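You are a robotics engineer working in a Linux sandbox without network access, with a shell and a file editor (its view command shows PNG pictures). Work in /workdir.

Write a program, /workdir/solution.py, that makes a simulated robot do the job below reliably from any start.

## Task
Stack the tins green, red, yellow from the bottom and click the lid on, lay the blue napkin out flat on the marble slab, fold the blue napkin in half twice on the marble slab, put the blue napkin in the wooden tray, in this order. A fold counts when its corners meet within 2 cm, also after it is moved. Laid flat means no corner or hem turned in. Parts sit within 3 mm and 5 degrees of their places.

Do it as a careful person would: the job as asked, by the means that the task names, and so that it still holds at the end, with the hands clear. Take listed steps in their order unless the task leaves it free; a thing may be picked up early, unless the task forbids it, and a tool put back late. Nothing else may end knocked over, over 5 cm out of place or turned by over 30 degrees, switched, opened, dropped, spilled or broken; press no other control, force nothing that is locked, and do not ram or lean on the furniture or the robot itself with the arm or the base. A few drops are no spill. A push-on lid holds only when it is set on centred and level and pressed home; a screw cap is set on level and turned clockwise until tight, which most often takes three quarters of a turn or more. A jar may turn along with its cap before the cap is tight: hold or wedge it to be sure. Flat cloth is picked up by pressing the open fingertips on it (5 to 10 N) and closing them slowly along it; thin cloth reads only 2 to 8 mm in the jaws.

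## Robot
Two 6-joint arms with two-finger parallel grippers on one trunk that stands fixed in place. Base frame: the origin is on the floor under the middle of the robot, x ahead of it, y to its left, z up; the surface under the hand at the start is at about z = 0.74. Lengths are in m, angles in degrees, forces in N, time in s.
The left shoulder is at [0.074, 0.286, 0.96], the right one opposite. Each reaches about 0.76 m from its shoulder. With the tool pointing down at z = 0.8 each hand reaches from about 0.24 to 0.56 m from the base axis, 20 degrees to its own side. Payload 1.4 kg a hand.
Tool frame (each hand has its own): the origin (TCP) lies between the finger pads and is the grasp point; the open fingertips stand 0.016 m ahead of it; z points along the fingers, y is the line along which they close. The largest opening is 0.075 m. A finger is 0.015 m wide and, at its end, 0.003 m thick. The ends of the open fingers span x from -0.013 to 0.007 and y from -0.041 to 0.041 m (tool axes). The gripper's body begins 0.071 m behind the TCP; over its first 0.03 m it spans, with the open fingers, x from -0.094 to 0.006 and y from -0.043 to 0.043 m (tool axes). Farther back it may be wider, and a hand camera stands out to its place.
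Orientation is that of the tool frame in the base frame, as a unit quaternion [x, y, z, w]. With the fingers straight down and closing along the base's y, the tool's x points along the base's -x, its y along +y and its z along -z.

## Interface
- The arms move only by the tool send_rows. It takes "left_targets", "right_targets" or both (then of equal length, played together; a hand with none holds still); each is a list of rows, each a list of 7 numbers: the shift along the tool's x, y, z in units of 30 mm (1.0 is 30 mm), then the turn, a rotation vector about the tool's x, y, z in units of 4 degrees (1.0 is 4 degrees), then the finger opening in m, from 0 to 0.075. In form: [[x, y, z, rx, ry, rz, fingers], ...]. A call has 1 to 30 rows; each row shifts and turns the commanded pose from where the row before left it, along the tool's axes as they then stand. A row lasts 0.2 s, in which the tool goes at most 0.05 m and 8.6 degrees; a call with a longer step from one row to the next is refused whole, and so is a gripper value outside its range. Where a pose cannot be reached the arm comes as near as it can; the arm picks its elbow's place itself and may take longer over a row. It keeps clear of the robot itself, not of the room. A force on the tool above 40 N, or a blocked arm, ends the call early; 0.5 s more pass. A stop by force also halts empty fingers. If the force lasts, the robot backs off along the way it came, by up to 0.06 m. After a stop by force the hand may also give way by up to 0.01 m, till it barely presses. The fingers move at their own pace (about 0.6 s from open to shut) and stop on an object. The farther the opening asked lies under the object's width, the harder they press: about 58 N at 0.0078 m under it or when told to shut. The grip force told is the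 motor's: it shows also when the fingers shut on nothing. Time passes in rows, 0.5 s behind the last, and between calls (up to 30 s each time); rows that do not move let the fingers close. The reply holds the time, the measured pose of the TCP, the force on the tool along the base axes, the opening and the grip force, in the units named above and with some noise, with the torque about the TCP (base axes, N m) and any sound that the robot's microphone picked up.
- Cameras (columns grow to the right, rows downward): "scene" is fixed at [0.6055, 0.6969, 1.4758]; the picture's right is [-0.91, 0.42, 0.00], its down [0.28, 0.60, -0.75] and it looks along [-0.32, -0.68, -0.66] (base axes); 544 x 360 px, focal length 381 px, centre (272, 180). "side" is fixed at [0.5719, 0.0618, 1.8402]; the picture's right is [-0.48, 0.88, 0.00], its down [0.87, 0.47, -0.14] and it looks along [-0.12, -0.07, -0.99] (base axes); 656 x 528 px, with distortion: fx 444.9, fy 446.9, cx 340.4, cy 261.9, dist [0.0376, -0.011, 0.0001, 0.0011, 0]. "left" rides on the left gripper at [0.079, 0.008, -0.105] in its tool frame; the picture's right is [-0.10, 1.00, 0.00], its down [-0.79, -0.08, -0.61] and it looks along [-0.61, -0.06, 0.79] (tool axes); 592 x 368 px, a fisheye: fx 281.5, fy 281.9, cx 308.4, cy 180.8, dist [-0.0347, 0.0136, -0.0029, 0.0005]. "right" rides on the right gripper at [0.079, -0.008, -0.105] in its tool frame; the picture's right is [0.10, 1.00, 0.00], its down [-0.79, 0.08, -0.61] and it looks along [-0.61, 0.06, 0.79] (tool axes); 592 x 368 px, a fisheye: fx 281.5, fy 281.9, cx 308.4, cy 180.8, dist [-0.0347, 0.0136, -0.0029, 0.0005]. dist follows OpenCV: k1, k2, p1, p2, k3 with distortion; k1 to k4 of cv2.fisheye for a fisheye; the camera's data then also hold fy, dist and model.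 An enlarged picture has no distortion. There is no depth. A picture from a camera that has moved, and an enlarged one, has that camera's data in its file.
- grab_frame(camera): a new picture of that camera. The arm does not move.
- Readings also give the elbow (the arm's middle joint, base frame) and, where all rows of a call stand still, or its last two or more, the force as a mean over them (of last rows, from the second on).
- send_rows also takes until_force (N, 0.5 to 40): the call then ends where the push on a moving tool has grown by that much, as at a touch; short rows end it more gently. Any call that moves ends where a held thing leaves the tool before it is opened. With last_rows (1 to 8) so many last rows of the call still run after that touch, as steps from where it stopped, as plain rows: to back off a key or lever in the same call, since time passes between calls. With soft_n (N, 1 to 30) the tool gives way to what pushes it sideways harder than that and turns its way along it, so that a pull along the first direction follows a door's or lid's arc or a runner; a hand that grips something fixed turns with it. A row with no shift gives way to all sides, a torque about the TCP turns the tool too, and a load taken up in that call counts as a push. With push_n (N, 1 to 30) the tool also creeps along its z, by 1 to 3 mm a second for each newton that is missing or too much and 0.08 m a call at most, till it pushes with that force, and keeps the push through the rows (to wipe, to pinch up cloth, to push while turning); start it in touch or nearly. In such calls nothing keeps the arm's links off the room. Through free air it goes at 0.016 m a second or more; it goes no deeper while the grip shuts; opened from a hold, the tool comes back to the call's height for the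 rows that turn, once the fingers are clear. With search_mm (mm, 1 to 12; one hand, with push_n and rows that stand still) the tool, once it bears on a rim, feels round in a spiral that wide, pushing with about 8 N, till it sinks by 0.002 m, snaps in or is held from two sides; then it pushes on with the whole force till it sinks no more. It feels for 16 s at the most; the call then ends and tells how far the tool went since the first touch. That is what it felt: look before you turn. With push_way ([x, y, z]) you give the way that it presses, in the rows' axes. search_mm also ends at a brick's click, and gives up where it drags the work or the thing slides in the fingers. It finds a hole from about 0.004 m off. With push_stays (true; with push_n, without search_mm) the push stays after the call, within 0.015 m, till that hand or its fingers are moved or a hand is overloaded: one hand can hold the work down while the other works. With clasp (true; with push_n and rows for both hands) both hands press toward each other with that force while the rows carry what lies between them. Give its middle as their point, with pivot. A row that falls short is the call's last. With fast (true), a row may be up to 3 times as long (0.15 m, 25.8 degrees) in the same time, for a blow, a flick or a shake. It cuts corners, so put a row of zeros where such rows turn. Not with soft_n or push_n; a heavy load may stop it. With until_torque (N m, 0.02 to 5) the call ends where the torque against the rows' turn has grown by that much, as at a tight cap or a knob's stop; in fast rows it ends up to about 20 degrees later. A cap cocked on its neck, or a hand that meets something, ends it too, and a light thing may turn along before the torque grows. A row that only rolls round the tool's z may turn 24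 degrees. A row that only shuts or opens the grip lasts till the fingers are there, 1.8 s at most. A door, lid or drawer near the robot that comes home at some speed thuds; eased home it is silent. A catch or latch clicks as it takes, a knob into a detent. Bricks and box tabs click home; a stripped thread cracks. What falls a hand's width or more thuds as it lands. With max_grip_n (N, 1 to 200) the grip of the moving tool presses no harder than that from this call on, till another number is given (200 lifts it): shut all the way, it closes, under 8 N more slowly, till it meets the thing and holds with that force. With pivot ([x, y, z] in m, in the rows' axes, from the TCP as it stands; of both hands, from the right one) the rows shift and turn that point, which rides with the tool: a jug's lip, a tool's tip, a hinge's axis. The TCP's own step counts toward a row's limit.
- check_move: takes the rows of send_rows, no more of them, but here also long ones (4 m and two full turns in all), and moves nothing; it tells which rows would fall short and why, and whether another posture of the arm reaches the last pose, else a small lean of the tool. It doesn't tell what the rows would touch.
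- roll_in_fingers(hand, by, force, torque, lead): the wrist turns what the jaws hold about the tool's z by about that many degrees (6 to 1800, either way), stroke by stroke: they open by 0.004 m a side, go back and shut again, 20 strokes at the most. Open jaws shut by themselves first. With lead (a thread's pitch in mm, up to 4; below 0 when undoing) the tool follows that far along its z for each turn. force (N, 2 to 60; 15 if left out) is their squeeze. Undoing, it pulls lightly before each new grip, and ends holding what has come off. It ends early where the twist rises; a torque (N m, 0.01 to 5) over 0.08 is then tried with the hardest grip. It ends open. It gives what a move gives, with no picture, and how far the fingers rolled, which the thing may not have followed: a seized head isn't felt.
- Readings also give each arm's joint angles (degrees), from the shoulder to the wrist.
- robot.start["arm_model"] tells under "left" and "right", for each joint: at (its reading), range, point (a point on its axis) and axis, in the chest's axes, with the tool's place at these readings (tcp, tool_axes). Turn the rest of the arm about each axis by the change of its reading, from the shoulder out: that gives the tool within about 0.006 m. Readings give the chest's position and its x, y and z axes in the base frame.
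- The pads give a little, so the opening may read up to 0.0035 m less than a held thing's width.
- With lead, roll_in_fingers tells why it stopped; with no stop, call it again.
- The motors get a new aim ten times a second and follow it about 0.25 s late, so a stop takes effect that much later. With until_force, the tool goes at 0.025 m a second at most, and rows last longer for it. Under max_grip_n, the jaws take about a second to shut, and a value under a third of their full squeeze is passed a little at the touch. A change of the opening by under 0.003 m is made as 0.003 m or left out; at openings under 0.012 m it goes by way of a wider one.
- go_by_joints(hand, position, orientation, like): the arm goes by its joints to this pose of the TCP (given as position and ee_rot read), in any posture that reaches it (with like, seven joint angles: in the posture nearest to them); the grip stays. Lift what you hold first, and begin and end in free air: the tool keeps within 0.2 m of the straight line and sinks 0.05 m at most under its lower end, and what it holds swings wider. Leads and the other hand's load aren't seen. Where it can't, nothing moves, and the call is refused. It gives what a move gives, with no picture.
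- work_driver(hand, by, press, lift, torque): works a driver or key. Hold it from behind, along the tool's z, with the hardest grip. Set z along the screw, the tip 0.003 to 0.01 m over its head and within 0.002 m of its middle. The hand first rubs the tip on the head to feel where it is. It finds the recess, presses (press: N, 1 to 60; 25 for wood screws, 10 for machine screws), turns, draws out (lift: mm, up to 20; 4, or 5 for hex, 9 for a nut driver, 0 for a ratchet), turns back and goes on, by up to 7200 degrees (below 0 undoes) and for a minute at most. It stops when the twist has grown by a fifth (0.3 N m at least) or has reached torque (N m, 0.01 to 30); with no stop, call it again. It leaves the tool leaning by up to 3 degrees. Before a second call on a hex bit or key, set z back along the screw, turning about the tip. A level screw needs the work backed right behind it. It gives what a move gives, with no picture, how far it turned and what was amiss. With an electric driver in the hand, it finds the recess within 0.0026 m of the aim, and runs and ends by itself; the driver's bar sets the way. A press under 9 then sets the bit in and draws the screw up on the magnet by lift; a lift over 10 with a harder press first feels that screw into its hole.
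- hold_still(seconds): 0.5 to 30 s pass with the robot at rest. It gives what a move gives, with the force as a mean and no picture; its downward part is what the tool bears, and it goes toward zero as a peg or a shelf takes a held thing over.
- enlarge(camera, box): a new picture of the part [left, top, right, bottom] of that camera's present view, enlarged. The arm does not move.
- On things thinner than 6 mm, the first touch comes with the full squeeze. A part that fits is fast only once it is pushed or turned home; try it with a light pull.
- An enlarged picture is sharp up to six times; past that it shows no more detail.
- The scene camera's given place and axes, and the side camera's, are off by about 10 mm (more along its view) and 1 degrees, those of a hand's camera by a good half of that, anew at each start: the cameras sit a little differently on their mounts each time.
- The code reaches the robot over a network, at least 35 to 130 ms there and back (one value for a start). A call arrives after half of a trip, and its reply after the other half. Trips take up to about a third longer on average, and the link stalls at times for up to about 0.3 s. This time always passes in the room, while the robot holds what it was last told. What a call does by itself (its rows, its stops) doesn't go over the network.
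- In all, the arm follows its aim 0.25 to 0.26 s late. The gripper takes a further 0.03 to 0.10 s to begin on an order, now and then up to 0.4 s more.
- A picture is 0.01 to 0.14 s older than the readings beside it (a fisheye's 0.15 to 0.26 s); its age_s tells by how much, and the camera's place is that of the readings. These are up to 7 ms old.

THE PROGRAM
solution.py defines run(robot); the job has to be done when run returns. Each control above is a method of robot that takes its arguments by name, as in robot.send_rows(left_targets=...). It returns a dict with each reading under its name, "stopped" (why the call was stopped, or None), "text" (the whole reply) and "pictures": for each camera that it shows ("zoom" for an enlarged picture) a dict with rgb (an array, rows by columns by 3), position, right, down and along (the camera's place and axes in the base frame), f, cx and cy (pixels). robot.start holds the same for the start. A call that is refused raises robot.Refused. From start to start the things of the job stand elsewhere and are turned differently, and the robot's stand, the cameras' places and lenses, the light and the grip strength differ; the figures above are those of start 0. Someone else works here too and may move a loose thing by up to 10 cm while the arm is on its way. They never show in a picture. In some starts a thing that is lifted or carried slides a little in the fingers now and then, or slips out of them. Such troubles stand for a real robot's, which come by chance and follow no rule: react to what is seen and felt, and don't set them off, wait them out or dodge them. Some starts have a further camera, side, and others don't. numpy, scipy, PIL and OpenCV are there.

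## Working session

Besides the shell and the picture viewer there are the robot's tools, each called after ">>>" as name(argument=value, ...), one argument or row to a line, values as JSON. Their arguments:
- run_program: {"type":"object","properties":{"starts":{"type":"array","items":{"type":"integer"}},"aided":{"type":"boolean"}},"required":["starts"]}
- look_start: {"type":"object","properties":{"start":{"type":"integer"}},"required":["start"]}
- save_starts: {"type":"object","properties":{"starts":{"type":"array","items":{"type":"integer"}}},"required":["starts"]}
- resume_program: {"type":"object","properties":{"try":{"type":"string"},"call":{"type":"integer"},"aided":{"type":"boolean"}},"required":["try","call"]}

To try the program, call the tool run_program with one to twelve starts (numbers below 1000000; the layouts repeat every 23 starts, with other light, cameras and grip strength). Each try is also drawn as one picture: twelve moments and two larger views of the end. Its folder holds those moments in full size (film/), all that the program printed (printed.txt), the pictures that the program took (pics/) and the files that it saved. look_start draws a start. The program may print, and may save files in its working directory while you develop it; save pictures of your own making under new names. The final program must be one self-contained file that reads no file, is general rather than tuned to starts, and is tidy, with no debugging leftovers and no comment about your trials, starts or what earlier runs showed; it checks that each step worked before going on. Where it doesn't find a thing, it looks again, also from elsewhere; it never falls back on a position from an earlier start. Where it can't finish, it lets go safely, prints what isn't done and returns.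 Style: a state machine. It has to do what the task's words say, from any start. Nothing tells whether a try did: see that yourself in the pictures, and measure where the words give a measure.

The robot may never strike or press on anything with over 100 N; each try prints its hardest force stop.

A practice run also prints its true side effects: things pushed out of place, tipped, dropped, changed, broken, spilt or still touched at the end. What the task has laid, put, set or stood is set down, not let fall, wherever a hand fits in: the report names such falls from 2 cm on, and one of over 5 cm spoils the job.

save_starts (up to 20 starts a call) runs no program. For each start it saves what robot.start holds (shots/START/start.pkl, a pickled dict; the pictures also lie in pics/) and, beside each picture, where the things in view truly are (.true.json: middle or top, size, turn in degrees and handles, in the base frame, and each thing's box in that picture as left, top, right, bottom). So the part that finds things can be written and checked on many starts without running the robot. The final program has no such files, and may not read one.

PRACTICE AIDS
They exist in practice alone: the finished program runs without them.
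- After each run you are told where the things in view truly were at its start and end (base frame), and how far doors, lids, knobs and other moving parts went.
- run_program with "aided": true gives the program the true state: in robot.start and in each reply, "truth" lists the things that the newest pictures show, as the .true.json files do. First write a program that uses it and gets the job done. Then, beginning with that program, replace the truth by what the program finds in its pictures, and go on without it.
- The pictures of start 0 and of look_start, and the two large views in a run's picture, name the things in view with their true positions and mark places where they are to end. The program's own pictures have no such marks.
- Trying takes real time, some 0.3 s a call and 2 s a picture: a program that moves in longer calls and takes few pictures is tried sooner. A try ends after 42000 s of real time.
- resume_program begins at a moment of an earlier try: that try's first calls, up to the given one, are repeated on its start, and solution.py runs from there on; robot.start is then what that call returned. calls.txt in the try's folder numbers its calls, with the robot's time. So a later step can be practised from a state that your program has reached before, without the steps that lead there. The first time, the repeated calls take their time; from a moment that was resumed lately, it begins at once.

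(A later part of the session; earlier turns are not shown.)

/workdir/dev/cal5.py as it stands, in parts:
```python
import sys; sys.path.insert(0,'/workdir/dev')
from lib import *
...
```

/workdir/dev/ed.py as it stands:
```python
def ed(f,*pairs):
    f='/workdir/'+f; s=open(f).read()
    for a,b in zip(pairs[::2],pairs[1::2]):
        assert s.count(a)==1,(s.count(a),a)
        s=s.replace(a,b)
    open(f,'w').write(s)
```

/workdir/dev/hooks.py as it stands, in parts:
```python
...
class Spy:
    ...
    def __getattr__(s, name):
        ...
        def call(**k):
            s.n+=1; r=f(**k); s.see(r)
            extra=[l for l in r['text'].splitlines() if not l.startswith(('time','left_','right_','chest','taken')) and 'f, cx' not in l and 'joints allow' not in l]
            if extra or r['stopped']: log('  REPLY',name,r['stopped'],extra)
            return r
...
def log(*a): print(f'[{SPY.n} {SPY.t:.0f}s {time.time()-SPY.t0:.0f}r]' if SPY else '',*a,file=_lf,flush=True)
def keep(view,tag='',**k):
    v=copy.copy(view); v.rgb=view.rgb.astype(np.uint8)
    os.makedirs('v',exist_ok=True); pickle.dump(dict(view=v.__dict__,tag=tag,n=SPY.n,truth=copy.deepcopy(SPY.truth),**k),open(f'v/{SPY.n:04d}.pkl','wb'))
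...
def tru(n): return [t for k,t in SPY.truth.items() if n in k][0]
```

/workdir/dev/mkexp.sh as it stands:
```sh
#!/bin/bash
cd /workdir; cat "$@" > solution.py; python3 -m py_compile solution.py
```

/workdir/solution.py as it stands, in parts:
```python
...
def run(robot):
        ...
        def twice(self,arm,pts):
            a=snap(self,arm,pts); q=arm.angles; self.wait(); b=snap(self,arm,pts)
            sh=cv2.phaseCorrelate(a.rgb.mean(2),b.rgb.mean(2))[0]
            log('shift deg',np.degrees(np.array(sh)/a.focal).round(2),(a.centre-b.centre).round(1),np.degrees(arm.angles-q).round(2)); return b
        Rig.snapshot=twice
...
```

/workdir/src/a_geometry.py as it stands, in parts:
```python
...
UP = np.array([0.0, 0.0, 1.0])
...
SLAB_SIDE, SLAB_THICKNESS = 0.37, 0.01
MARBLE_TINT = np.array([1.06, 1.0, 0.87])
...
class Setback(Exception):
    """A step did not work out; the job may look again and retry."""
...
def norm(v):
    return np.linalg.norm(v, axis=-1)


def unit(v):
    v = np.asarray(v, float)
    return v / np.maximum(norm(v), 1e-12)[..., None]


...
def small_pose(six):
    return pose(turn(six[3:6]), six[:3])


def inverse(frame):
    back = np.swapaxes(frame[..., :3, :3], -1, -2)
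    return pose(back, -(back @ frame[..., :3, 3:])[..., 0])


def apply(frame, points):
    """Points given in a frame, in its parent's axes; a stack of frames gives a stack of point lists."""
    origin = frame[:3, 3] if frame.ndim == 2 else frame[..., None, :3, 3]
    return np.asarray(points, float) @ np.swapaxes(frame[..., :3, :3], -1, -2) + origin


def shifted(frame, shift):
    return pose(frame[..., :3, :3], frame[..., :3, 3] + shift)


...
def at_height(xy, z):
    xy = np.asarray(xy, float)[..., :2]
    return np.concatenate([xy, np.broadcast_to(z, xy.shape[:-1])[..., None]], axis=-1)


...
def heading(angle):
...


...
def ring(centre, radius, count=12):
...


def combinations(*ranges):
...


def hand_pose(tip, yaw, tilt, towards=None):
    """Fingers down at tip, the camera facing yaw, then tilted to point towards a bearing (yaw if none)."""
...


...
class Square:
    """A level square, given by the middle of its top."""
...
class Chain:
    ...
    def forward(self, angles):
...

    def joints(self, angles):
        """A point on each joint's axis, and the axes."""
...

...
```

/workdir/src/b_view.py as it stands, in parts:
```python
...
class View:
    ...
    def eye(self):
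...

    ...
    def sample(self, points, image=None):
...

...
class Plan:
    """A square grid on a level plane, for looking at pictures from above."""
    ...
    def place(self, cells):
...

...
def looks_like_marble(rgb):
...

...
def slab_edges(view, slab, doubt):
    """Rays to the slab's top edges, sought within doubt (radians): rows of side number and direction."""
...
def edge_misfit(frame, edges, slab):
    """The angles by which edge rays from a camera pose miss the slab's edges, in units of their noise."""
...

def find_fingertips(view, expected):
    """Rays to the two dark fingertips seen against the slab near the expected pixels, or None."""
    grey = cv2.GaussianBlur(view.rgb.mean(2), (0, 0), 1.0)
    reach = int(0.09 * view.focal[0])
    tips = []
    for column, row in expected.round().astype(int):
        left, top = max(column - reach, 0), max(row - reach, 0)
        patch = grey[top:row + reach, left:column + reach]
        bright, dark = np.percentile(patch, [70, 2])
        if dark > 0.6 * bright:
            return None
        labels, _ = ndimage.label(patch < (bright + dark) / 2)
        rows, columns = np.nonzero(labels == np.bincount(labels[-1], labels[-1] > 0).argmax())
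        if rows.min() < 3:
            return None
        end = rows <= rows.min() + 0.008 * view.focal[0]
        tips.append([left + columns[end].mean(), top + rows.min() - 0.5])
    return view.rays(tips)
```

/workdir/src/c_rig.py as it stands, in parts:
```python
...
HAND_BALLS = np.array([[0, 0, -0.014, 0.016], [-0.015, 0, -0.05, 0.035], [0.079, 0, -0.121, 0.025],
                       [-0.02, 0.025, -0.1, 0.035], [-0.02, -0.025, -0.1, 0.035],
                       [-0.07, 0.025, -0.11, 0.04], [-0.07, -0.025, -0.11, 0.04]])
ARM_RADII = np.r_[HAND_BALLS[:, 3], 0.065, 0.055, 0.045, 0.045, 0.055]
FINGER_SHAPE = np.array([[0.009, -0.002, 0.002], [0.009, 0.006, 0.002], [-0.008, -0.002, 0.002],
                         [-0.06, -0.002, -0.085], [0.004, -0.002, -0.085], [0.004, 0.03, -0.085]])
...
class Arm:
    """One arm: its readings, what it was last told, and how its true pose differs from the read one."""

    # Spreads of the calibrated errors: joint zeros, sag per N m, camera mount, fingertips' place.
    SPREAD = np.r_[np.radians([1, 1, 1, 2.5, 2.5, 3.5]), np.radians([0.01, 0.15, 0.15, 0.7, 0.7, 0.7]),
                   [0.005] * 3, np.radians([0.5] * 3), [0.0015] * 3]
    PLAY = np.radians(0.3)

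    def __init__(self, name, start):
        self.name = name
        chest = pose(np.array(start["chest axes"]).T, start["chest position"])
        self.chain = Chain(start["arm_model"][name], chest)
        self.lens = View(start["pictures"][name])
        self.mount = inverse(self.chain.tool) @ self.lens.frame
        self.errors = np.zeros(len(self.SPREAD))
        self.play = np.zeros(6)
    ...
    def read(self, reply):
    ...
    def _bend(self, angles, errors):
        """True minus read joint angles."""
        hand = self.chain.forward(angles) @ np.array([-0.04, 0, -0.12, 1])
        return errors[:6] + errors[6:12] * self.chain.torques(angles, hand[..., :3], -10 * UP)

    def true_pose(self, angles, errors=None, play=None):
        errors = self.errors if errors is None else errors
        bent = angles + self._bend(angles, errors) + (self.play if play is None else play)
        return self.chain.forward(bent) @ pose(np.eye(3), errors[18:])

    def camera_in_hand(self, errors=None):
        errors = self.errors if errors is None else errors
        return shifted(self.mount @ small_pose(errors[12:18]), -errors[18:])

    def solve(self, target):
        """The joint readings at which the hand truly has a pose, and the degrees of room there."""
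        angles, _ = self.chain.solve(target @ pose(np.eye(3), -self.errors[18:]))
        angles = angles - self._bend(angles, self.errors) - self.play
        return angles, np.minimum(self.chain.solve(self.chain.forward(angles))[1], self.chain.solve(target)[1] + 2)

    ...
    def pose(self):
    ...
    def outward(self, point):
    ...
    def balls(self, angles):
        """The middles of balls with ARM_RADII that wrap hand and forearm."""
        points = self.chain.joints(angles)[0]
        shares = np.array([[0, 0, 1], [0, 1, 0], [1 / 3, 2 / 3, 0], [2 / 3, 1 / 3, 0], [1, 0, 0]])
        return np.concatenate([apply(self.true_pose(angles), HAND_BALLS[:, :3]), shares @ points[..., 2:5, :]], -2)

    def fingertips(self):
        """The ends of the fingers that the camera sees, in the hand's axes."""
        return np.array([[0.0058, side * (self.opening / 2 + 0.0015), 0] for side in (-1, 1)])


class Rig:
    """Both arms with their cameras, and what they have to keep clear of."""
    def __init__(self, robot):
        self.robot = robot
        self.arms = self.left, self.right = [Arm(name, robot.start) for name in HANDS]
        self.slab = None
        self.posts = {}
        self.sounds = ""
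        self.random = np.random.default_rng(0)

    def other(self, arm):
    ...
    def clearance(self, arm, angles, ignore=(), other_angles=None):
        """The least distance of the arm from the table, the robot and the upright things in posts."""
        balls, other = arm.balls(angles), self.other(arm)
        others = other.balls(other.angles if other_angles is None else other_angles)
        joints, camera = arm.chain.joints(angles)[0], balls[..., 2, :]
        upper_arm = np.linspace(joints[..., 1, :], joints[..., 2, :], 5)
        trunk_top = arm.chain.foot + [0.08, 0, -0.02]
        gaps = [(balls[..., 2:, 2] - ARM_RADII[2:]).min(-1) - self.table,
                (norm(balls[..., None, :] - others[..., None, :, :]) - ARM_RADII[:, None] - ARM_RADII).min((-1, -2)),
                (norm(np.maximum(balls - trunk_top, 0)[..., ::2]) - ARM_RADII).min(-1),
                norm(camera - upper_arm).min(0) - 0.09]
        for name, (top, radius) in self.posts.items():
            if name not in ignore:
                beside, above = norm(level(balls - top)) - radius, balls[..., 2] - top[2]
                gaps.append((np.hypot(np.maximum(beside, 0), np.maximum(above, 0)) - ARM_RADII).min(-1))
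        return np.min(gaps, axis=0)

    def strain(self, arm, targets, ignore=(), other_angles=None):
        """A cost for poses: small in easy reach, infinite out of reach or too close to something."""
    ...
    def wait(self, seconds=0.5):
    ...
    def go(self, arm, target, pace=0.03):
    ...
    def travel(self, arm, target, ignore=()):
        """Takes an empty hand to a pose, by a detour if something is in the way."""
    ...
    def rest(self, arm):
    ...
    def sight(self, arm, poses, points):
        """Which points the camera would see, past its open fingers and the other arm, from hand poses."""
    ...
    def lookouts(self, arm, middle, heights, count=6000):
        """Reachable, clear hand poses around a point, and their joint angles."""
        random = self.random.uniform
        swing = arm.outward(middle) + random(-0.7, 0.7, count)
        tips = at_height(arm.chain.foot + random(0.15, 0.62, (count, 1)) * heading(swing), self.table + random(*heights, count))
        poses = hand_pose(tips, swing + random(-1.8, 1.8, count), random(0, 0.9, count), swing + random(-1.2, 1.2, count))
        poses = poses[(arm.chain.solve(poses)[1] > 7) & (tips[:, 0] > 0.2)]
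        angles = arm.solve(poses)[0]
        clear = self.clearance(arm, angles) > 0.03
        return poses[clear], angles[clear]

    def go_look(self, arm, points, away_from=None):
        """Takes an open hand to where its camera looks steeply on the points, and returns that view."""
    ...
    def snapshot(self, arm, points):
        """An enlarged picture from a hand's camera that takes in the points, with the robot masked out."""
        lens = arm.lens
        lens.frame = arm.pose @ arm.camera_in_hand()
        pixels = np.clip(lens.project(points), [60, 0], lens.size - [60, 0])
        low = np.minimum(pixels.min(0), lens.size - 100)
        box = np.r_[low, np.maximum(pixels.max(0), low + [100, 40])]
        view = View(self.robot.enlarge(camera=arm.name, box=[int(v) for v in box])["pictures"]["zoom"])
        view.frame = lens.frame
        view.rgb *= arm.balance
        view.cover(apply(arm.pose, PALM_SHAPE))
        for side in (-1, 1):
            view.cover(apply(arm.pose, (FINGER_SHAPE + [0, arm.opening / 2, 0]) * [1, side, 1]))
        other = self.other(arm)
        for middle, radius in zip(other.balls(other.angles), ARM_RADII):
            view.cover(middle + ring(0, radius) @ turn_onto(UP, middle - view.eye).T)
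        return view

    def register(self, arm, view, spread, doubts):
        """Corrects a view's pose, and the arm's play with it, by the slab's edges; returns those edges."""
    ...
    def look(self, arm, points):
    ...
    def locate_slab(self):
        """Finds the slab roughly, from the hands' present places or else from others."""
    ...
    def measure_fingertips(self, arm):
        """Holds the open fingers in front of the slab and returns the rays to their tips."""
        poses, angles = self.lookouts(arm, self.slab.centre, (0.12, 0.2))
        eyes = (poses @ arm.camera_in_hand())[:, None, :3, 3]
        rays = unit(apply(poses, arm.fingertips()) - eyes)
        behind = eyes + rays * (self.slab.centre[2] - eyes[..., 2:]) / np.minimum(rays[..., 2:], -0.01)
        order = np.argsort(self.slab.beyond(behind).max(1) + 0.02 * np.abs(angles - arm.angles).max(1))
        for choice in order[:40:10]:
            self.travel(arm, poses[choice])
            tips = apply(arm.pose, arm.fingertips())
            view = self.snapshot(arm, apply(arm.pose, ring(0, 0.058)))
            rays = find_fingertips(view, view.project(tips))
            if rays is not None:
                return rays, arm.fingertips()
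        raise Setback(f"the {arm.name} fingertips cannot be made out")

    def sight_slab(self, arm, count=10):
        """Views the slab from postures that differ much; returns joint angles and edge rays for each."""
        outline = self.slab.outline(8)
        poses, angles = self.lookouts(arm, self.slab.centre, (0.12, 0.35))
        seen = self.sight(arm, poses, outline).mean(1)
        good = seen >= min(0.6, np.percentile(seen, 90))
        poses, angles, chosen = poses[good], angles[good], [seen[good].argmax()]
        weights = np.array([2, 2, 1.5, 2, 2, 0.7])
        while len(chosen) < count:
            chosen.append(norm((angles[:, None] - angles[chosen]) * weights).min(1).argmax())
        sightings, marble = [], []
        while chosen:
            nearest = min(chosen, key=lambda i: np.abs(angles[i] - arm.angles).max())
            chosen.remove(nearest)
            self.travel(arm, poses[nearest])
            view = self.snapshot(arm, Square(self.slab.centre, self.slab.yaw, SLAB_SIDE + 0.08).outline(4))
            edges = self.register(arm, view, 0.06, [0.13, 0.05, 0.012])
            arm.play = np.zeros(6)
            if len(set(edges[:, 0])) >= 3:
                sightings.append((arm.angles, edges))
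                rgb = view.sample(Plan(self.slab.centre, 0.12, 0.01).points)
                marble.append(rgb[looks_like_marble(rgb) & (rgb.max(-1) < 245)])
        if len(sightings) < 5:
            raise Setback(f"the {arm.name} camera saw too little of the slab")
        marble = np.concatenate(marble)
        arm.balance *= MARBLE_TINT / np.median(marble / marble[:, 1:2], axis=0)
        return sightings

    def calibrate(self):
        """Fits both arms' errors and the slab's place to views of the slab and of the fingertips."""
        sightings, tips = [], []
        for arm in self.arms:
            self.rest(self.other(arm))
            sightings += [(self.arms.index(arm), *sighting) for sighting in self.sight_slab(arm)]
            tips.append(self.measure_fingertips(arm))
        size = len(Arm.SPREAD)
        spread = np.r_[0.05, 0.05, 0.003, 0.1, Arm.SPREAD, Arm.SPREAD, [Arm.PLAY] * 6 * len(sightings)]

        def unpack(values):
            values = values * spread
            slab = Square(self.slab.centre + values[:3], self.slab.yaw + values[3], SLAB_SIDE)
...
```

View /workdir/view/v.png

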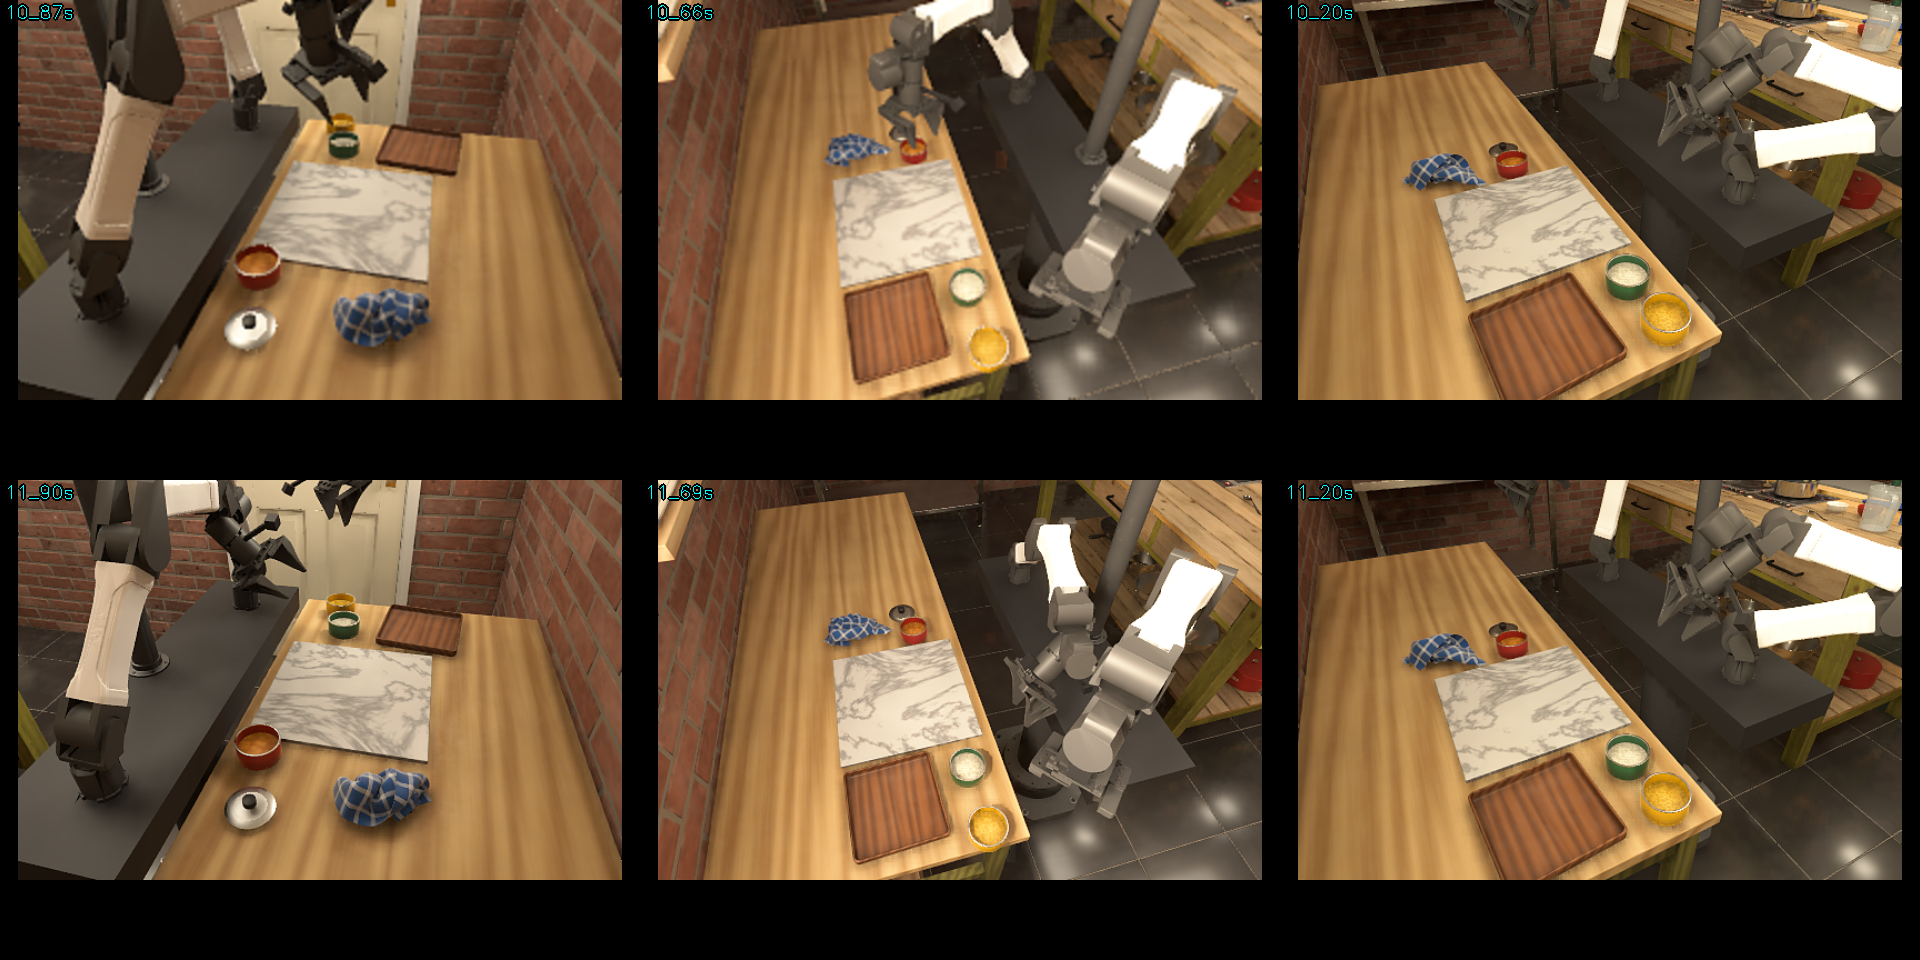

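```bash
cd /workdir && python3 - <<'EOF'
import sys,re; sys.path.insert(0,'/workdir/dev')
from ed import ed
s=open('src/c_rig.py').read()
i=s.index('    def sight_slab'); s=s[:i]+'''    def sight_slab(self, arm, count=10):
        """Views the slab from postures that differ much; returns joint angles, view and edge rays for each."""
        outline = self.slab.outline(8)
        poses, angles = self.lookouts(arm, self.slab.centre, (0.12, 0.35))
        seen = self.sight(arm, poses, outline).mean(1)
        good = seen >= min(0.6, np.percentile(seen, 90))
        poses, angles, chosen = poses[good], angles[good], [seen[good].argmax()]
        weights = np.array([2, 2, 1.5, 2, 2, 0.7])
        while len(chosen) < count:
            chosen.append(norm((angles[:, None] - angles[chosen]) * weights).min(1).argmax())
        sightings = []
        while chosen:
            nearest = min(chosen, key=lambda i: np.abs(angles[i] - arm.angles).max())
            chosen.remove(nearest)
            self.travel(arm, poses[nearest])
            view = self.snapshot(arm, Square(self.slab.centre, self.slab.yaw, SLAB_SIDE + 0.08).outline(4))
            edges = self.register(arm, view, 0.06, [0.13, 0.05, 0.012])
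            arm.play = np.zeros(6)
            if len(set(edges[:, 0])) >= 3:
                sightings.append((arm.angles, view, edges))
        if len(sightings) < 6:
            raise Setback(f"the {arm.name} camera saw too little of the slab")
        return list(zip(*sightings))

    def calibrate(self):
        """Fits both arms' errors and the slab's place to views of the slab and of the fingertips."""
        angles, views, edges, tips = {}, {}, {}, {}
        for arm in self.arms:
            self.rest(self.other(arm))
            angles[arm], views[arm], edges[arm] = self.sight_slab(arm)
            tips[arm] = self.measure_fingertips(arm)
        spread = np.r_[0.05, 0.05, 0.003, 0.1, Arm.SPREAD, Arm.SPREAD]

        def unpack(values):
            values = values * spread
            slab = Square(self.slab.centre + values[:3], self.slab.yaw + values[3], SLAB_SIDE)
            return slab, dict(zip(self.arms, values[4:].reshape(2, -1)))

        def cameras(arm, errors):
            return arm.true_pose(np.array(angles[arm]), errors[arm]) @ arm.camera_in_hand(errors[arm])

        def misfit(values):
            slab, errors = unpack(values)
            parts = [values]
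            for arm in self.arms:
                rays = unit(apply(inverse(arm.camera_in_hand(errors[arm])), OPEN_FINGERTIPS))
                parts.append((rays - tips[arm]).ravel() / 0.002)
                parts += [edge_misfit(camera, seen, slab) / 2 for camera, seen in zip(cameras(arm, errors), edges[arm])]
            return np.concatenate(parts)

        values = np.zeros(len(spread))
        for doubt in (0.015, 0.006, 0.004):
            values = least_squares(misfit, values, loss="soft_l1", max_nfev=25, ftol=1e-4).x
            slab, errors = unpack(values)
            for arm in self.arms:
                for view, camera in zip(views[arm], cameras(arm, errors)):
                    view.frame = camera
                edges[arm] = [slab_edges(view, slab, doubt) for view in views[arm]]
        if np.median(np.abs(misfit(values))) > 0.7 or min(sum(map(len, edges[arm])) for arm in self.arms) < 500:
            raise Setback("the views of the slab do not agree")
        self.slab = slab
        for arm in self.arms:
            arm.errors = errors[arm]
            arm.balance = arm.balance * white_balance(views[arm], slab)
'''
open('src/c_rig.py','w').write(s)
ed('src/c_rig.py',
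'''    # Spreads of the calibrated errors: joint zeros, sag per N m, camera mount, fingertips' place.
    SPREAD = np.r_[np.radians([1, 1, 1, 2.5, 2.5, 3.5]), np.radians([0.01, 0.15, 0.15, 0.7, 0.7, 0.7]),
                   [0.005] * 3, np.radians([0.5] * 3), [0.0015] * 3]
    PLAY = np.radians(0.3)
''','''    # Spreads of the calibrated errors: joint zeros, sag per N m, the camera's mount and the arm's.
    SPREAD = np.r_[np.radians([0.6, 0.6, 0.6, 3, 2.5, 3]), np.radians([0.01, 0.04, 0.04, 0.3, 0.3, 0.3]),
                   [0.008] * 3, np.radians([0.5] * 3), [0.004] * 3, np.radians([0.5, 0.8, 0.1])]
    SAG = np.radians([0, 0.14, 0, 0.15, 0.2, 0])
    PLAY = np.radians(0.12)
''',
'''errors[:6] + errors[6:12] * self''','''errors[:6] + (self.SAG + errors[6:12]) * self''',
'''    def true_pose(self''','''    def _stand(self, errors):
        """How the whole arm is displaced; the readings are about right in the home posture."""
        home = self.chain.forward(self.chain.home + self._bend(self.chain.home, errors))
        return shifted(small_pose(errors[18:]), self.chain.tool[:3, 3]) @ pose(np.eye(3), -home[:3, 3])

    def true_pose(self''',
'''        return self.chain.forward(bent) @ pose(np.eye(3), errors[18:])''','''        return self._stand(errors) @ self.chain.forward(bent)''',
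'''        return shifted(self.mount @ small_pose(errors[12:18]), -errors[18:])''','''        return self.mount @ small_pose(errors[12:18])''',
'''        angles, _ = self.chain.solve(target @ pose(np.eye(3), -self.errors[18:]))
''','''        angles, room = self.chain.solve(inverse(self._stand(self.errors)) @ target)
''','self.chain.solve(target)[1] + 2)','room + 2)',
'''
    def fingertips(self):
        """The ends of the fingers that the camera sees, in the hand's axes."""
        return np.array([[0.0058, side * (self.opening / 2 + 0.0015), 0] for side in (-1, 1)])
''','',
'FINGER_SHAPE = ','OPEN_FINGERTIPS = np.array([[0.0064, -0.039, -0.001], [0.0064, 0.039, -0.001]])\nFINGER_SHAPE = ',
'apply(poses, arm.fingertips())','apply(poses, OPEN_FINGERTIPS)',
'apply(arm.pose, arm.fingertips())','apply(arm.pose, OPEN_FINGERTIPS)',
'return rays, arm.fingertips()','return rays',
'''ARM_RADII = np.r_[HAND_BALLS[:, 3], 0.065, 0.055, 0.045, 0.045, 0.055]''',
'''ARM_RADII = np.r_[HAND_BALLS[:, 3], 0.065, 0.055, 0.045, 0.045, 0.055, 0.05, 0.05, 0.055]''',
'''wrap hand and forearm."""
        points = self.chain.joints(angles)[0]
        shares = np.array([[0, 0, 1], [0, 1, 0], [1 / 3, 2 / 3, 0], [2 / 3, 1 / 3, 0], [1, 0, 0]])
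        return np.concatenate([apply(self.true_pose(angles), HAND_BALLS[:, :3]), shares @ points[..., 2:5, :]], -2)''',
'''wrap the arm, from the fingertips to the shoulder."""
        shoulder, elbow, knuckle, wrist = np.moveaxis(self.chain.joints(angles)[0][..., 1:5, :], -2, 0)
        limbs = np.stack([wrist, *np.linspace(knuckle, elbow, 4), *np.linspace(elbow, shoulder, 4)[1:]], -2)
        return np.concatenate([apply(self.true_pose(angles), HAND_BALLS[:, :3]), limbs], -2)''',
'''        joints, camera = arm.chain.joints(angles)[0], balls[..., 2, :]
        upper_arm = np.linspace(joints[..., 1, :], joints[..., 2, :], 5)
        trunk_top = arm.chain.foot + [0.08, 0, -0.02]
        gaps = [(balls[..., 2:, 2] - ARM_RADII[2:]).min(-1) - self.table,
                (norm(balls[..., None, :] - others[..., None, :, :]) - ARM_RADII[:, None] - ARM_RADII).min((-1, -2)),
                (norm(np.maximum(balls - trunk_top, 0)[..., ::2]) - ARM_RADII).min(-1),
                norm(camera - upper_arm).min(0) - 0.09]
''','''        hand, both_radii = slice(len(HAND_BALLS)), ARM_RADII[:, None] + ARM_RADII
        trunk_edge = arm.chain.foot + [0.08, 0, -0.02]
        gaps = [(balls[..., 2:, 2] - ARM_RADII[2:]).min(-1) - self.table,
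                (norm(balls[..., None, :] - others[..., None, :, :]) - both_radii).min((-1, -2)),
                (norm(balls[..., hand, None, :] - balls[..., None, -3:, :]) - both_radii[hand, -3:]).min((-1, -2)) - 0.015,
                (norm(np.maximum(balls - trunk_edge, 0)[..., ::2]) - ARM_RADII)[..., :-3].min(-1)]
''',
'self.posts = {}','self.posts = {"mast": (2 * UP, 0.04)}',
'(tips[:, 0] > 0.2)]','(tips[:, 0] > 0.24) & (np.abs(swing) < 1.2)]',
'''        lens = arm.lens
''','''        self.wait()
        lens = arm.lens
''')
ed('src/b_view.py','''def find_fingertips''','''def white_balance(views, slab):
    """Gains for the colour channels that give the marble its usual tint."""
    rgb = np.array([view.sample(Plan(slab.centre, 0.12, 0.01).points) for view in views])
    rgb = rgb[looks_like_marble(rgb) & (rgb.max(-1) < 245)]
    return MARBLE_TINT / np.median(rgb / rgb[:, 1:2], axis=0)


def find_fingertips''')
EOF
cat > exp/cal4.py <<'EOF'
def run(robot):
    global SPY
    SPY=robot=Spy(robot); rig=Rig(robot)
    try:
        rig.locate_slab()
        t=time.process_time(); rig.calibrate(); log((rig.slab.centre-tru('marble')['top'])*1e3,np.degrees(rig.slab.yaw),time.process_time()-t)
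        for arm in rig.arms: log(arm.name,(arm.errors/Arm.SPREAD).round(1),arm.balance)
        for n in ('green','red','yellow','lid'): rig.posts[n]=(at_height(tru(n)['centre'],0.786),0.045)
        for arm,ns in zip(rig.arms,(('green','yellow'),('red','lid'))):
            rig.rest(rig.other(arm)); side=np.sign(arm.chain.foot[1])
            rig.go_look(arm,ring(rig.slab.centre+[-0.1,0.29*side,0],0.19))
            rig.go_look(arm,ring(rig.slab.centre+[0.1,0.29*side,0],0.19))
            for n in ns:
                p=at_height(tru(n)['centre'],0.82); y,t=combinations(np.radians(np.arange(-90,91,15)),np.radians(np.arange(0,40,5)))
                P=hand_pose(p+(n!='lid')*.043*heading(arm.outward(p)+y+np.pi/2),arm.outward(p)+y,t); c=rig.strain(arm,P)+abs(y)*.2+t*.3
                P=P[c.argmin()]; arm.jaw=0.04; rig.travel(arm,shifted(P,0.05*UP)); rig.go(arm,P); rig.look(arm,ring(p-0.04*UP,0.1)); rig.go(arm,shifted(P,0.05*UP))
        # portraits
        L,R=rig.arms; c=np.array([0.36,0.1,0.80]); rig.rest(R); rig.travel(L,hand_pose(c+.06*UP,0.,0.))
        poses,angles=rig.lookouts(R,c,(0.1,0.4)); 
        poses=hand_pose(np.array([.3,-.2,1.0]),0.4,1.2); R.jaw=.075; rig.travel(R,hand_pose(np.array([.36,-.13,1.05]),1.2,1.1))
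        for y,j in ((0.,.075),(-1.57,.075),(-1.57,.0)):
            L.jaw=j; rig.travel(L,hand_pose(c+.04*UP,y,0.)); rig.wait(1.); v=rig.snapshot(R,c+.17*UP+.17*np.r_[np.eye(3),-np.eye(3)]); keep(v,'portrait',other=L.pose,balls=L.balls(L.angles))
    except Exception: log(traceback.format_exc())
    log(time.strftime('%H:%M:%S'))
EOF
sed -i "s/log('  REPLY',name,r\['stopped'\],extra)/log('  REPLY',name,r['stopped'],extra,r.get('left_joint angles'),r.get('right_joint angles'))/" dev/hooks.py
dev/mkexp.sh src/[abc]_*.py dev/hooks.py exp/cal4.py
```

```text
(no output)
```

>>> run_program(
  starts=[0,4,11,13,16,20],
  aided=true,
)

```text
start 0: the program ran to its end; ended at 156 s after 120 calls; force stops 0; side effects: none; picture: runs/013_start0/film.png
truly, at the start (base frame, m): green tiffin tin middle [0.337, 0.206, 0.763], turned 160.0 degrees; red tiffin tin middle [0.405, -0.297, 0.763], turned -81.0 degrees; yellow tiffin tin middle [0.341, 0.346, 0.763], turned -42.0 degrees; tiffin lid middle [0.407, -0.416, 0.754], turned 176.0 degrees; blue napkin middle [0.556, -0.423, 0.765], its own corners [[0.573, -0.392, 0.741], [0.646, -0.455, 0.744], [0.631, -0.39, 0.747], [0.474, -0.369, 0.741]], 16% lying open; marble slab top [0.46, -0.06, 0.75], turned -90.0 degrees; lunch tray top [0.535, 0.251, 0.745], turned -89.0 degrees; wooden tray middle [0.535, 0.251, 0.751], turned -89.0 degrees
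truly, at the end (base frame, m): green tiffin tin middle [0.337, 0.206, 0.763], turned 160.0 degrees; red tiffin tin middle [0.405, -0.297, 0.763], turned -81.0 degrees; yellow tiffin tin middle [0.341, 0.346, 0.763], turned -42.0 degrees; tiffin lid middle [0.407, -0.416, 0.754], turned 176.0 degrees; blue napkin middle [0.556, -0.423, 0.765], its own corners [[0.573, -0.392, 0.741], [0.646, -0.455, 0.744], [0.631, -0.39, 0.747], [0.474, -0.369, 0.741]], 16% lying open; marble slab top [0.46, -0.06, 0.75], turned -90.0 degrees; lunch tray top [0.535, 0.251, 0.745], turned -89.0 degrees; wooden tray middle [0.535, 0.251, 0.751], turned -89.0 degrees

start 4: the program ran to its end; ended at 163 s after 121 calls; force stops 0; side effects: none; picture: runs/013_start4/film.png
truly, at the start (base frame, m): green tiffin tin middle [0.297, 0.412, 0.763], turned 11.0 degrees; red tiffin tin middle [0.221, -0.09, 0.763], turned -88.0 degrees; yellow tiffin tin middle [0.266, 0.525, 0.763], turned 1.0 degrees; tiffin lid middle [0.248, -0.215, 0.754], turned 120.0 degrees; blue napkin middle [0.47, -0.148, 0.764], its own corners [[0.456, -0.116, 0.741], [0.556, -0.129, 0.741], [0.475, -0.092, 0.743], [0.381, -0.144, 0.748]], 15% lying open; marble slab top [0.36, 0.14, 0.75], turned -90.0 degrees; lunch tray top [0.509, 0.459, 0.745], turned -96.0 degrees; wooden tray middle [0.509, 0.459, 0.751], turned -96.0 degrees
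truly, at the end (base frame, m): green tiffin tin middle [0.297, 0.412, 0.763], turned 11.0 degrees; red tiffin tin middle [0.221, -0.09, 0.763], turned -88.0 degrees; yellow tiffin tin middle [0.266, 0.525, 0.763], turned 1.0 degrees; tiffin lid middle [0.248, -0.215, 0.754], turned 120.0 degrees; blue napkin middle [0.47, -0.148, 0.764], its own corners [[0.456, -0.116, 0.741], [0.556, -0.129, 0.741], [0.475, -0.092, 0.743], [0.381, -0.144, 0.748]], 15% lying open; marble slab top [0.36, 0.14, 0.75], turned -90.0 degrees; lunch tray top [0.509, 0.459, 0.745], turned -96.0 degrees; wooden tray middle [0.509, 0.459, 0.751], turned -96.0 degrees

start 11: the program ran to its end; ended at 160 s after 120 calls; force stops 0; side effects: none; picture: runs/013_start11/film.png
truly, at the start (base frame, m): green tiffin tin middle [0.204, 0.473, 0.763], turned -143.0 degrees; red tiffin tin middle [0.229, 0.002, 0.763], turned -90.0 degrees; yellow tiffin tin middle [0.226, 0.633, 0.763], turned -52.0 degrees; tiffin lid middle [0.257, -0.121, 0.754], turned 158.0 degrees; blue napkin middle [0.496, -0.026, 0.765], its own corners [[0.506, 0.001, 0.741], [0.571, -0.073, 0.741], [0.549, 0.01, 0.747], [0.41, -0.006, 0.741]], 17% lying open; marble slab top [0.36, 0.24, 0.75], turned -90.0 degrees; lunch tray top [0.44, 0.571, 0.745], turned -89.0 degrees; wooden tray middle [0.44, 0.571, 0.751], turned -89.0 degrees
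truly, at the end (base frame, m): green tiffin tin middle [0.204, 0.473, 0.763], turned -143.0 degrees; red tiffin tin middle [0.229, 0.002, 0.763], turned -90.0 degrees; yellow tiffin tin middle [0.226, 0.633, 0.763], turned -52.0 degrees; tiffin lid middle [0.257, -0.121, 0.754], turned 158.0 degrees; blue napkin middle [0.496, -0.026, 0.765], its own corners [[0.506, 0.001, 0.741], [0.571, -0.073, 0.741], [0.549, 0.01, 0.747], [0.41, -0.006, 0.741]], 17% lying open; marble slab top [0.36, 0.24, 0.75], turned -90.0 degrees; lunch tray top [0.44, 0.571, 0.745], turned -89.0 degrees

start 13: the program ran to its end; ended at 159 s after 120 calls; force stops 0; side effects: none; picture: runs/013_start13/film.png
truly, at the start (base frame, m): green tiffin tin middle [0.344, 0.324, 0.763], turned 1.0 degrees; red tiffin tin middle [0.42, -0.194, 0.763], turned -97.0 degrees; yellow tiffin tin middle [0.334, 0.442, 0.763], turned 91.0 degrees; tiffin lid middle [0.413, -0.317, 0.754], turned -72.0 degrees; blue napkin middle [0.613, -0.252, 0.764], its own corners [[0.629, -0.228, 0.741], [0.708, -0.301, 0.741], [0.673, -0.215, 0.741], [0.505, -0.163, 0.741]], 18% lying open; marble slab top [0.46, 0.04, 0.75], turned -90.0 degrees; lunch tray top [0.536, 0.367, 0.745], turned -86.0 degrees; wooden tray middle [0.536, 0.367, 0.751], turned -86.0 degrees
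truly, at the end (base frame, m): green tiffin tin middle [0.344, 0.324, 0.763], turned 1.0 degrees; red tiffin tin middle [0.42, -0.194, 0.763], turned -97.0 degrees; yellow tiffin tin middle [0.334, 0.442, 0.763], turned 91.0 degrees; tiffin lid middle [0.413, -0.317, 0.754], turned -72.0 degrees; blue napkin middle [0.613, -0.252, 0.764], its own corners [[0.629, -0.228, 0.741], [0.708, -0.301, 0.741], [0.673, -0.215, 0.741], [0.505, -0.163, 0.741]], 18% lying open; marble slab top [0.46, 0.04, 0.75], turned -90.0 degrees; lunch tray top [0.536, 0.367, 0.745], turned -86.0 degrees; wooden tray middle [0.536, 0.367, 0.751], turned -86.0 degrees

start 16: the program ran to its end; ended at 161 s after 120 calls; force stops 0; side effects: none; picture: runs/013_start16/film.png
truly, at the start (base frame, m): green tiffin tin middle [0.371, 0.25, 0.763], turned -7.0 degrees; red tiffin tin middle [0.416, -0.266, 0.763], turned -91.0 degrees; yellow tiffin tin middle [0.41, 0.374, 0.763], turned -74.0 degrees; tiffin lid middle [0.402, -0.387, 0.754], turned -3.0 degrees; blue napkin middle [0.613, -0.363, 0.764], its own corners [[0.617, -0.33, 0.741], [0.698, -0.381, 0.742], [0.666, -0.309, 0.741], [0.546, -0.318, 0.741]], 14% lying open; marble slab top [0.51, -0.01, 0.75], turned -90.0 degrees; lunch tray top [0.589, 0.312, 0.745], turned -90.0 degrees
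truly, at the end (base frame, m): green tiffin tin middle [0.371, 0.25, 0.763], turned -7.0 degrees; red tiffin tin middle [0.416, -0.266, 0.763], turned -91.0 degrees; yellow tiffin tin middle [0.41, 0.374, 0.763], turned -74.0 degrees; tiffin lid middle [0.402, -0.387, 0.754], turned -3.0 degrees; blue napkin middle [0.613, -0.363, 0.764], its own corners [[0.617, -0.33, 0.741], [0.698, -0.381, 0.742], [0.666, -0.309, 0.741], [0.546, -0.318, 0.741]], 14% lying open; marble slab top [0.51, -0.01, 0.75], turned -90.0 degrees; lunch tray top [0.589, 0.312, 0.745], turned -90.0 degrees; wooden tray middle [0.589, 0.312, 0.751], turned -90.0 degrees

start 20: the program ran to its end; ended at 152 s after 120 calls; force stops 0; side effects: none; picture: runs/013_start20/film.png
truly, at the start (base frame, m): green tiffin tin middle [0.391, 0.264, 0.763], turned -160.0 degrees; red tiffin tin middle [0.431, -0.243, 0.763], turned 177.0 degrees; yellow tiffin tin middle [0.388, 0.417, 0.763], turned 16.0 degrees; tiffin lid middle [0.453, -0.358, 0.754], turned 98.0 degrees; blue napkin middle [0.627, -0.312, 0.761], its own corners [[0.616, -0.297, 0.741], [0.724, -0.296, 0.741], [0.639, -0.253, 0.741], [0.496, -0.283, 0.744]], 19% lying open; marble slab top [0.51, -0.01, 0.75], turned -90.0 degrees; lunch tray top [0.577, 0.303, 0.745], turned -88.0 degrees; wooden tray middle [0.577, 0.303, 0.751], turned -88.0 degrees
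truly, at the end (base frame, m): green tiffin tin middle [0.391, 0.264, 0.763], turned -160.0 degrees; red tiffin tin middle [0.431, -0.243, 0.763], turned 177.0 degrees; yellow tiffin tin middle [0.388, 0.417, 0.763], turned 16.0 degrees; tiffin lid middle [0.453, -0.358, 0.754], turned 98.0 degrees; blue napkin middle [0.627, -0.312, 0.761], its own corners [[0.616, -0.297, 0.741], [0.724, -0.296, 0.741], [0.639, -0.253, 0.741], [0.496, -0.283, 0.744]], 19% lying open; marble slab top [0.51, -0.01, 0.75], turned -90.0 degrees; lunch tray top [0.577, 0.303, 0.745], turned -88.0 degrees; wooden tray middle [0.577, 0.303, 0.751], turned -88.0 degrees
```

```bash
cd /workdir && for d in runs/013_*; do echo "== $d"; grep -v "^  \|^$\|Traceback" $d/log.txt | cut -c1-290; done
```

```text
== runs/013_start0
05:37:33
[71 92s 74r] [ 0.0374  3.1795 -0.6663] -0.07154563216081047 5.3206765869999995
[71 92s 74r] left [ 0.7 -0.   0.1 -0.9  0.7 -0.5 -0.   1.8  0.7  0.3  1.7  0.6  0.4 -0.6 -0.6 -0.7  0.1  0.7 -0.3 -1.7 -0.2 -0.3 -1.1 -0.1] [0.9769 1.     1.0357]
[71 92s 74r] right [ 0.3 -0.2  1.1 -2.4  0.2 -0.2  0.  -3.2 -0.4 -0.3 -1.1 -0.3 -0.5  0.2  0.7  0.7  1.6 -3.3  0.3  1.9  0.6 -0.7 -0.3  0. ] [0.9706 1.     1.0147]
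[120 156s 121r] 05:39:34
== runs/013_start11
05:37:31
[71 87s 74r] [ 3.2442 -8.2681 -0.8985] 0.06919541071791016 5.314261881
[71 87s 74r] left [ 0.1  0.6  1.1 -1.  -0.   0.8  0.  -0.3 -0.1  0.5  1.8  0.1  0.2  0.2 -0.3  0.4 -0.   0.5  0.6 -1.1  0.2 -0.1 -1.5 -0. ] [0.9691 1.     1.0018]
[71 87s 74r] right [ 0.7 -1.   0.7 -1.7  0.5  0.4 -0.   1.2 -0.9  2.   0.4  0.1 -0.2  0.3 -0.5  0.1 -0.8  0.1 -0.6  1.   0.1 -0.8 -0.3  0.1] [1.0226 1.     0.9958]
[120 160s 124r] 05:39:35
== runs/013_start13
05:37:34
[71 92s 75r] [ 0.9328 -4.1001 -0.4197] -0.5070410111332663 4.920041718
[71 92s 75r] left [ 0.   1.4 -0.3  0.6 -0.7 -0.6  0.  -1.3  0.3  0.8  2.7 -0.3  0.2  1.  -1.1  0.4 -0.7  0.1  0.1  0.   0.3  0.1 -1.6 -0. ] [0.9632 1.     1.0264]
[71 92s 75r] right [ 0.1 -0.1 -0.  -0.6  0.5 -1.5  0.   1.4 -0.5  1.   1.7  0.5  0.3 -0.1 -0.4  0.5 -0.5 -0.1 -0.1 -0.  -0.1 -0.1 -1.4  0. ] [0.9775 1.     1.0164]
[120 159s 122r] 05:39:35
== runs/013_start16
05:37:32
[71 92s 76r] [-0.5036 -5.3867 -0.7159] 0.21317149467169763 4.933755355
[71 92s 76r] left [ 0.2 -0.6  0.7  0.9  0.2 -0.3 -0.  -0.1  3.7  0.2  3.5 -0.1  0.1  0.2  0.6  0.2 -0.1  0.1  0.1  1.3  0.2 -0.6 -1.  -0. ] [0.9583 1.     1.0676]
[71 92s 76r] right [ 0.4 -0.5 -0.6 -0.2  0.3 -0.2 -0.  -0.5  0.5  0.1 -0.1 -0.  -0.5  0.9 -1.8 -1.  -1.3  0.2 -0.1 -1.2  0.1 -0.3 -0.1  0.1] [0.9516 1.     1.062 ]
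[120 161s 127r] 05:39:38
== runs/013_start20
05:37:32
[71 87s 70r] [ 0.3459 -1.0695 -0.3814] 0.49118533423785593 5.379355354
[71 87s 70r] left [-0.9 -0.2  1.5  1.   0.3  0.3  0.   0.2 -0.1  0.6  3.3  0.4  0.5  0.5 -0.4  0.7  1.2  0.7  0.   1.2 -0.1 -0.1 -1.2  0.1] [0.9655 1.     0.9871]
[71 87s 70r] right [-0.5  1.2 -1.1  1.  -0.9 -0.4  0.  -0.8  0.5  0.3  0.7 -0.2  0.1  0.   0.5 -0.8  0.4  1.  -0.  -1.1  0.3 -0.6 -1.  -0.1] [0.9593 1.     0.9927]
[120 152s 116r] 05:39:28
== runs/013_start4
05:37:34
[72 91s 75r] [ 0.4228 -2.386  -0.6146] -0.2644365141719308 6.082850227
[72 91s 75r] left [-0.1  0.1  0.3  0.  -0.5  0.7  0.  -1.8 -0.3  0.1  2.1  0.  -0.1 -0.6  1.2 -0.8 -0.6 -0.3  0.1 -1.   0.4  0.5 -0.8  0. ] [0.9431 1.     1.0018]
[72 91s 75r] right [ 0.1  0.5 -0.3 -0.6  0.7  1.  -0.  -0.  -1.6  1.5  0.8  0.   0.2 -0.6  0.4 -0.6  0.9 -0.5 -0.   1.1 -0.1 -0.2 -0.9  0. ] [0.9898 1.     0.982 ]
[121 163s 124r] 05:39:38
```

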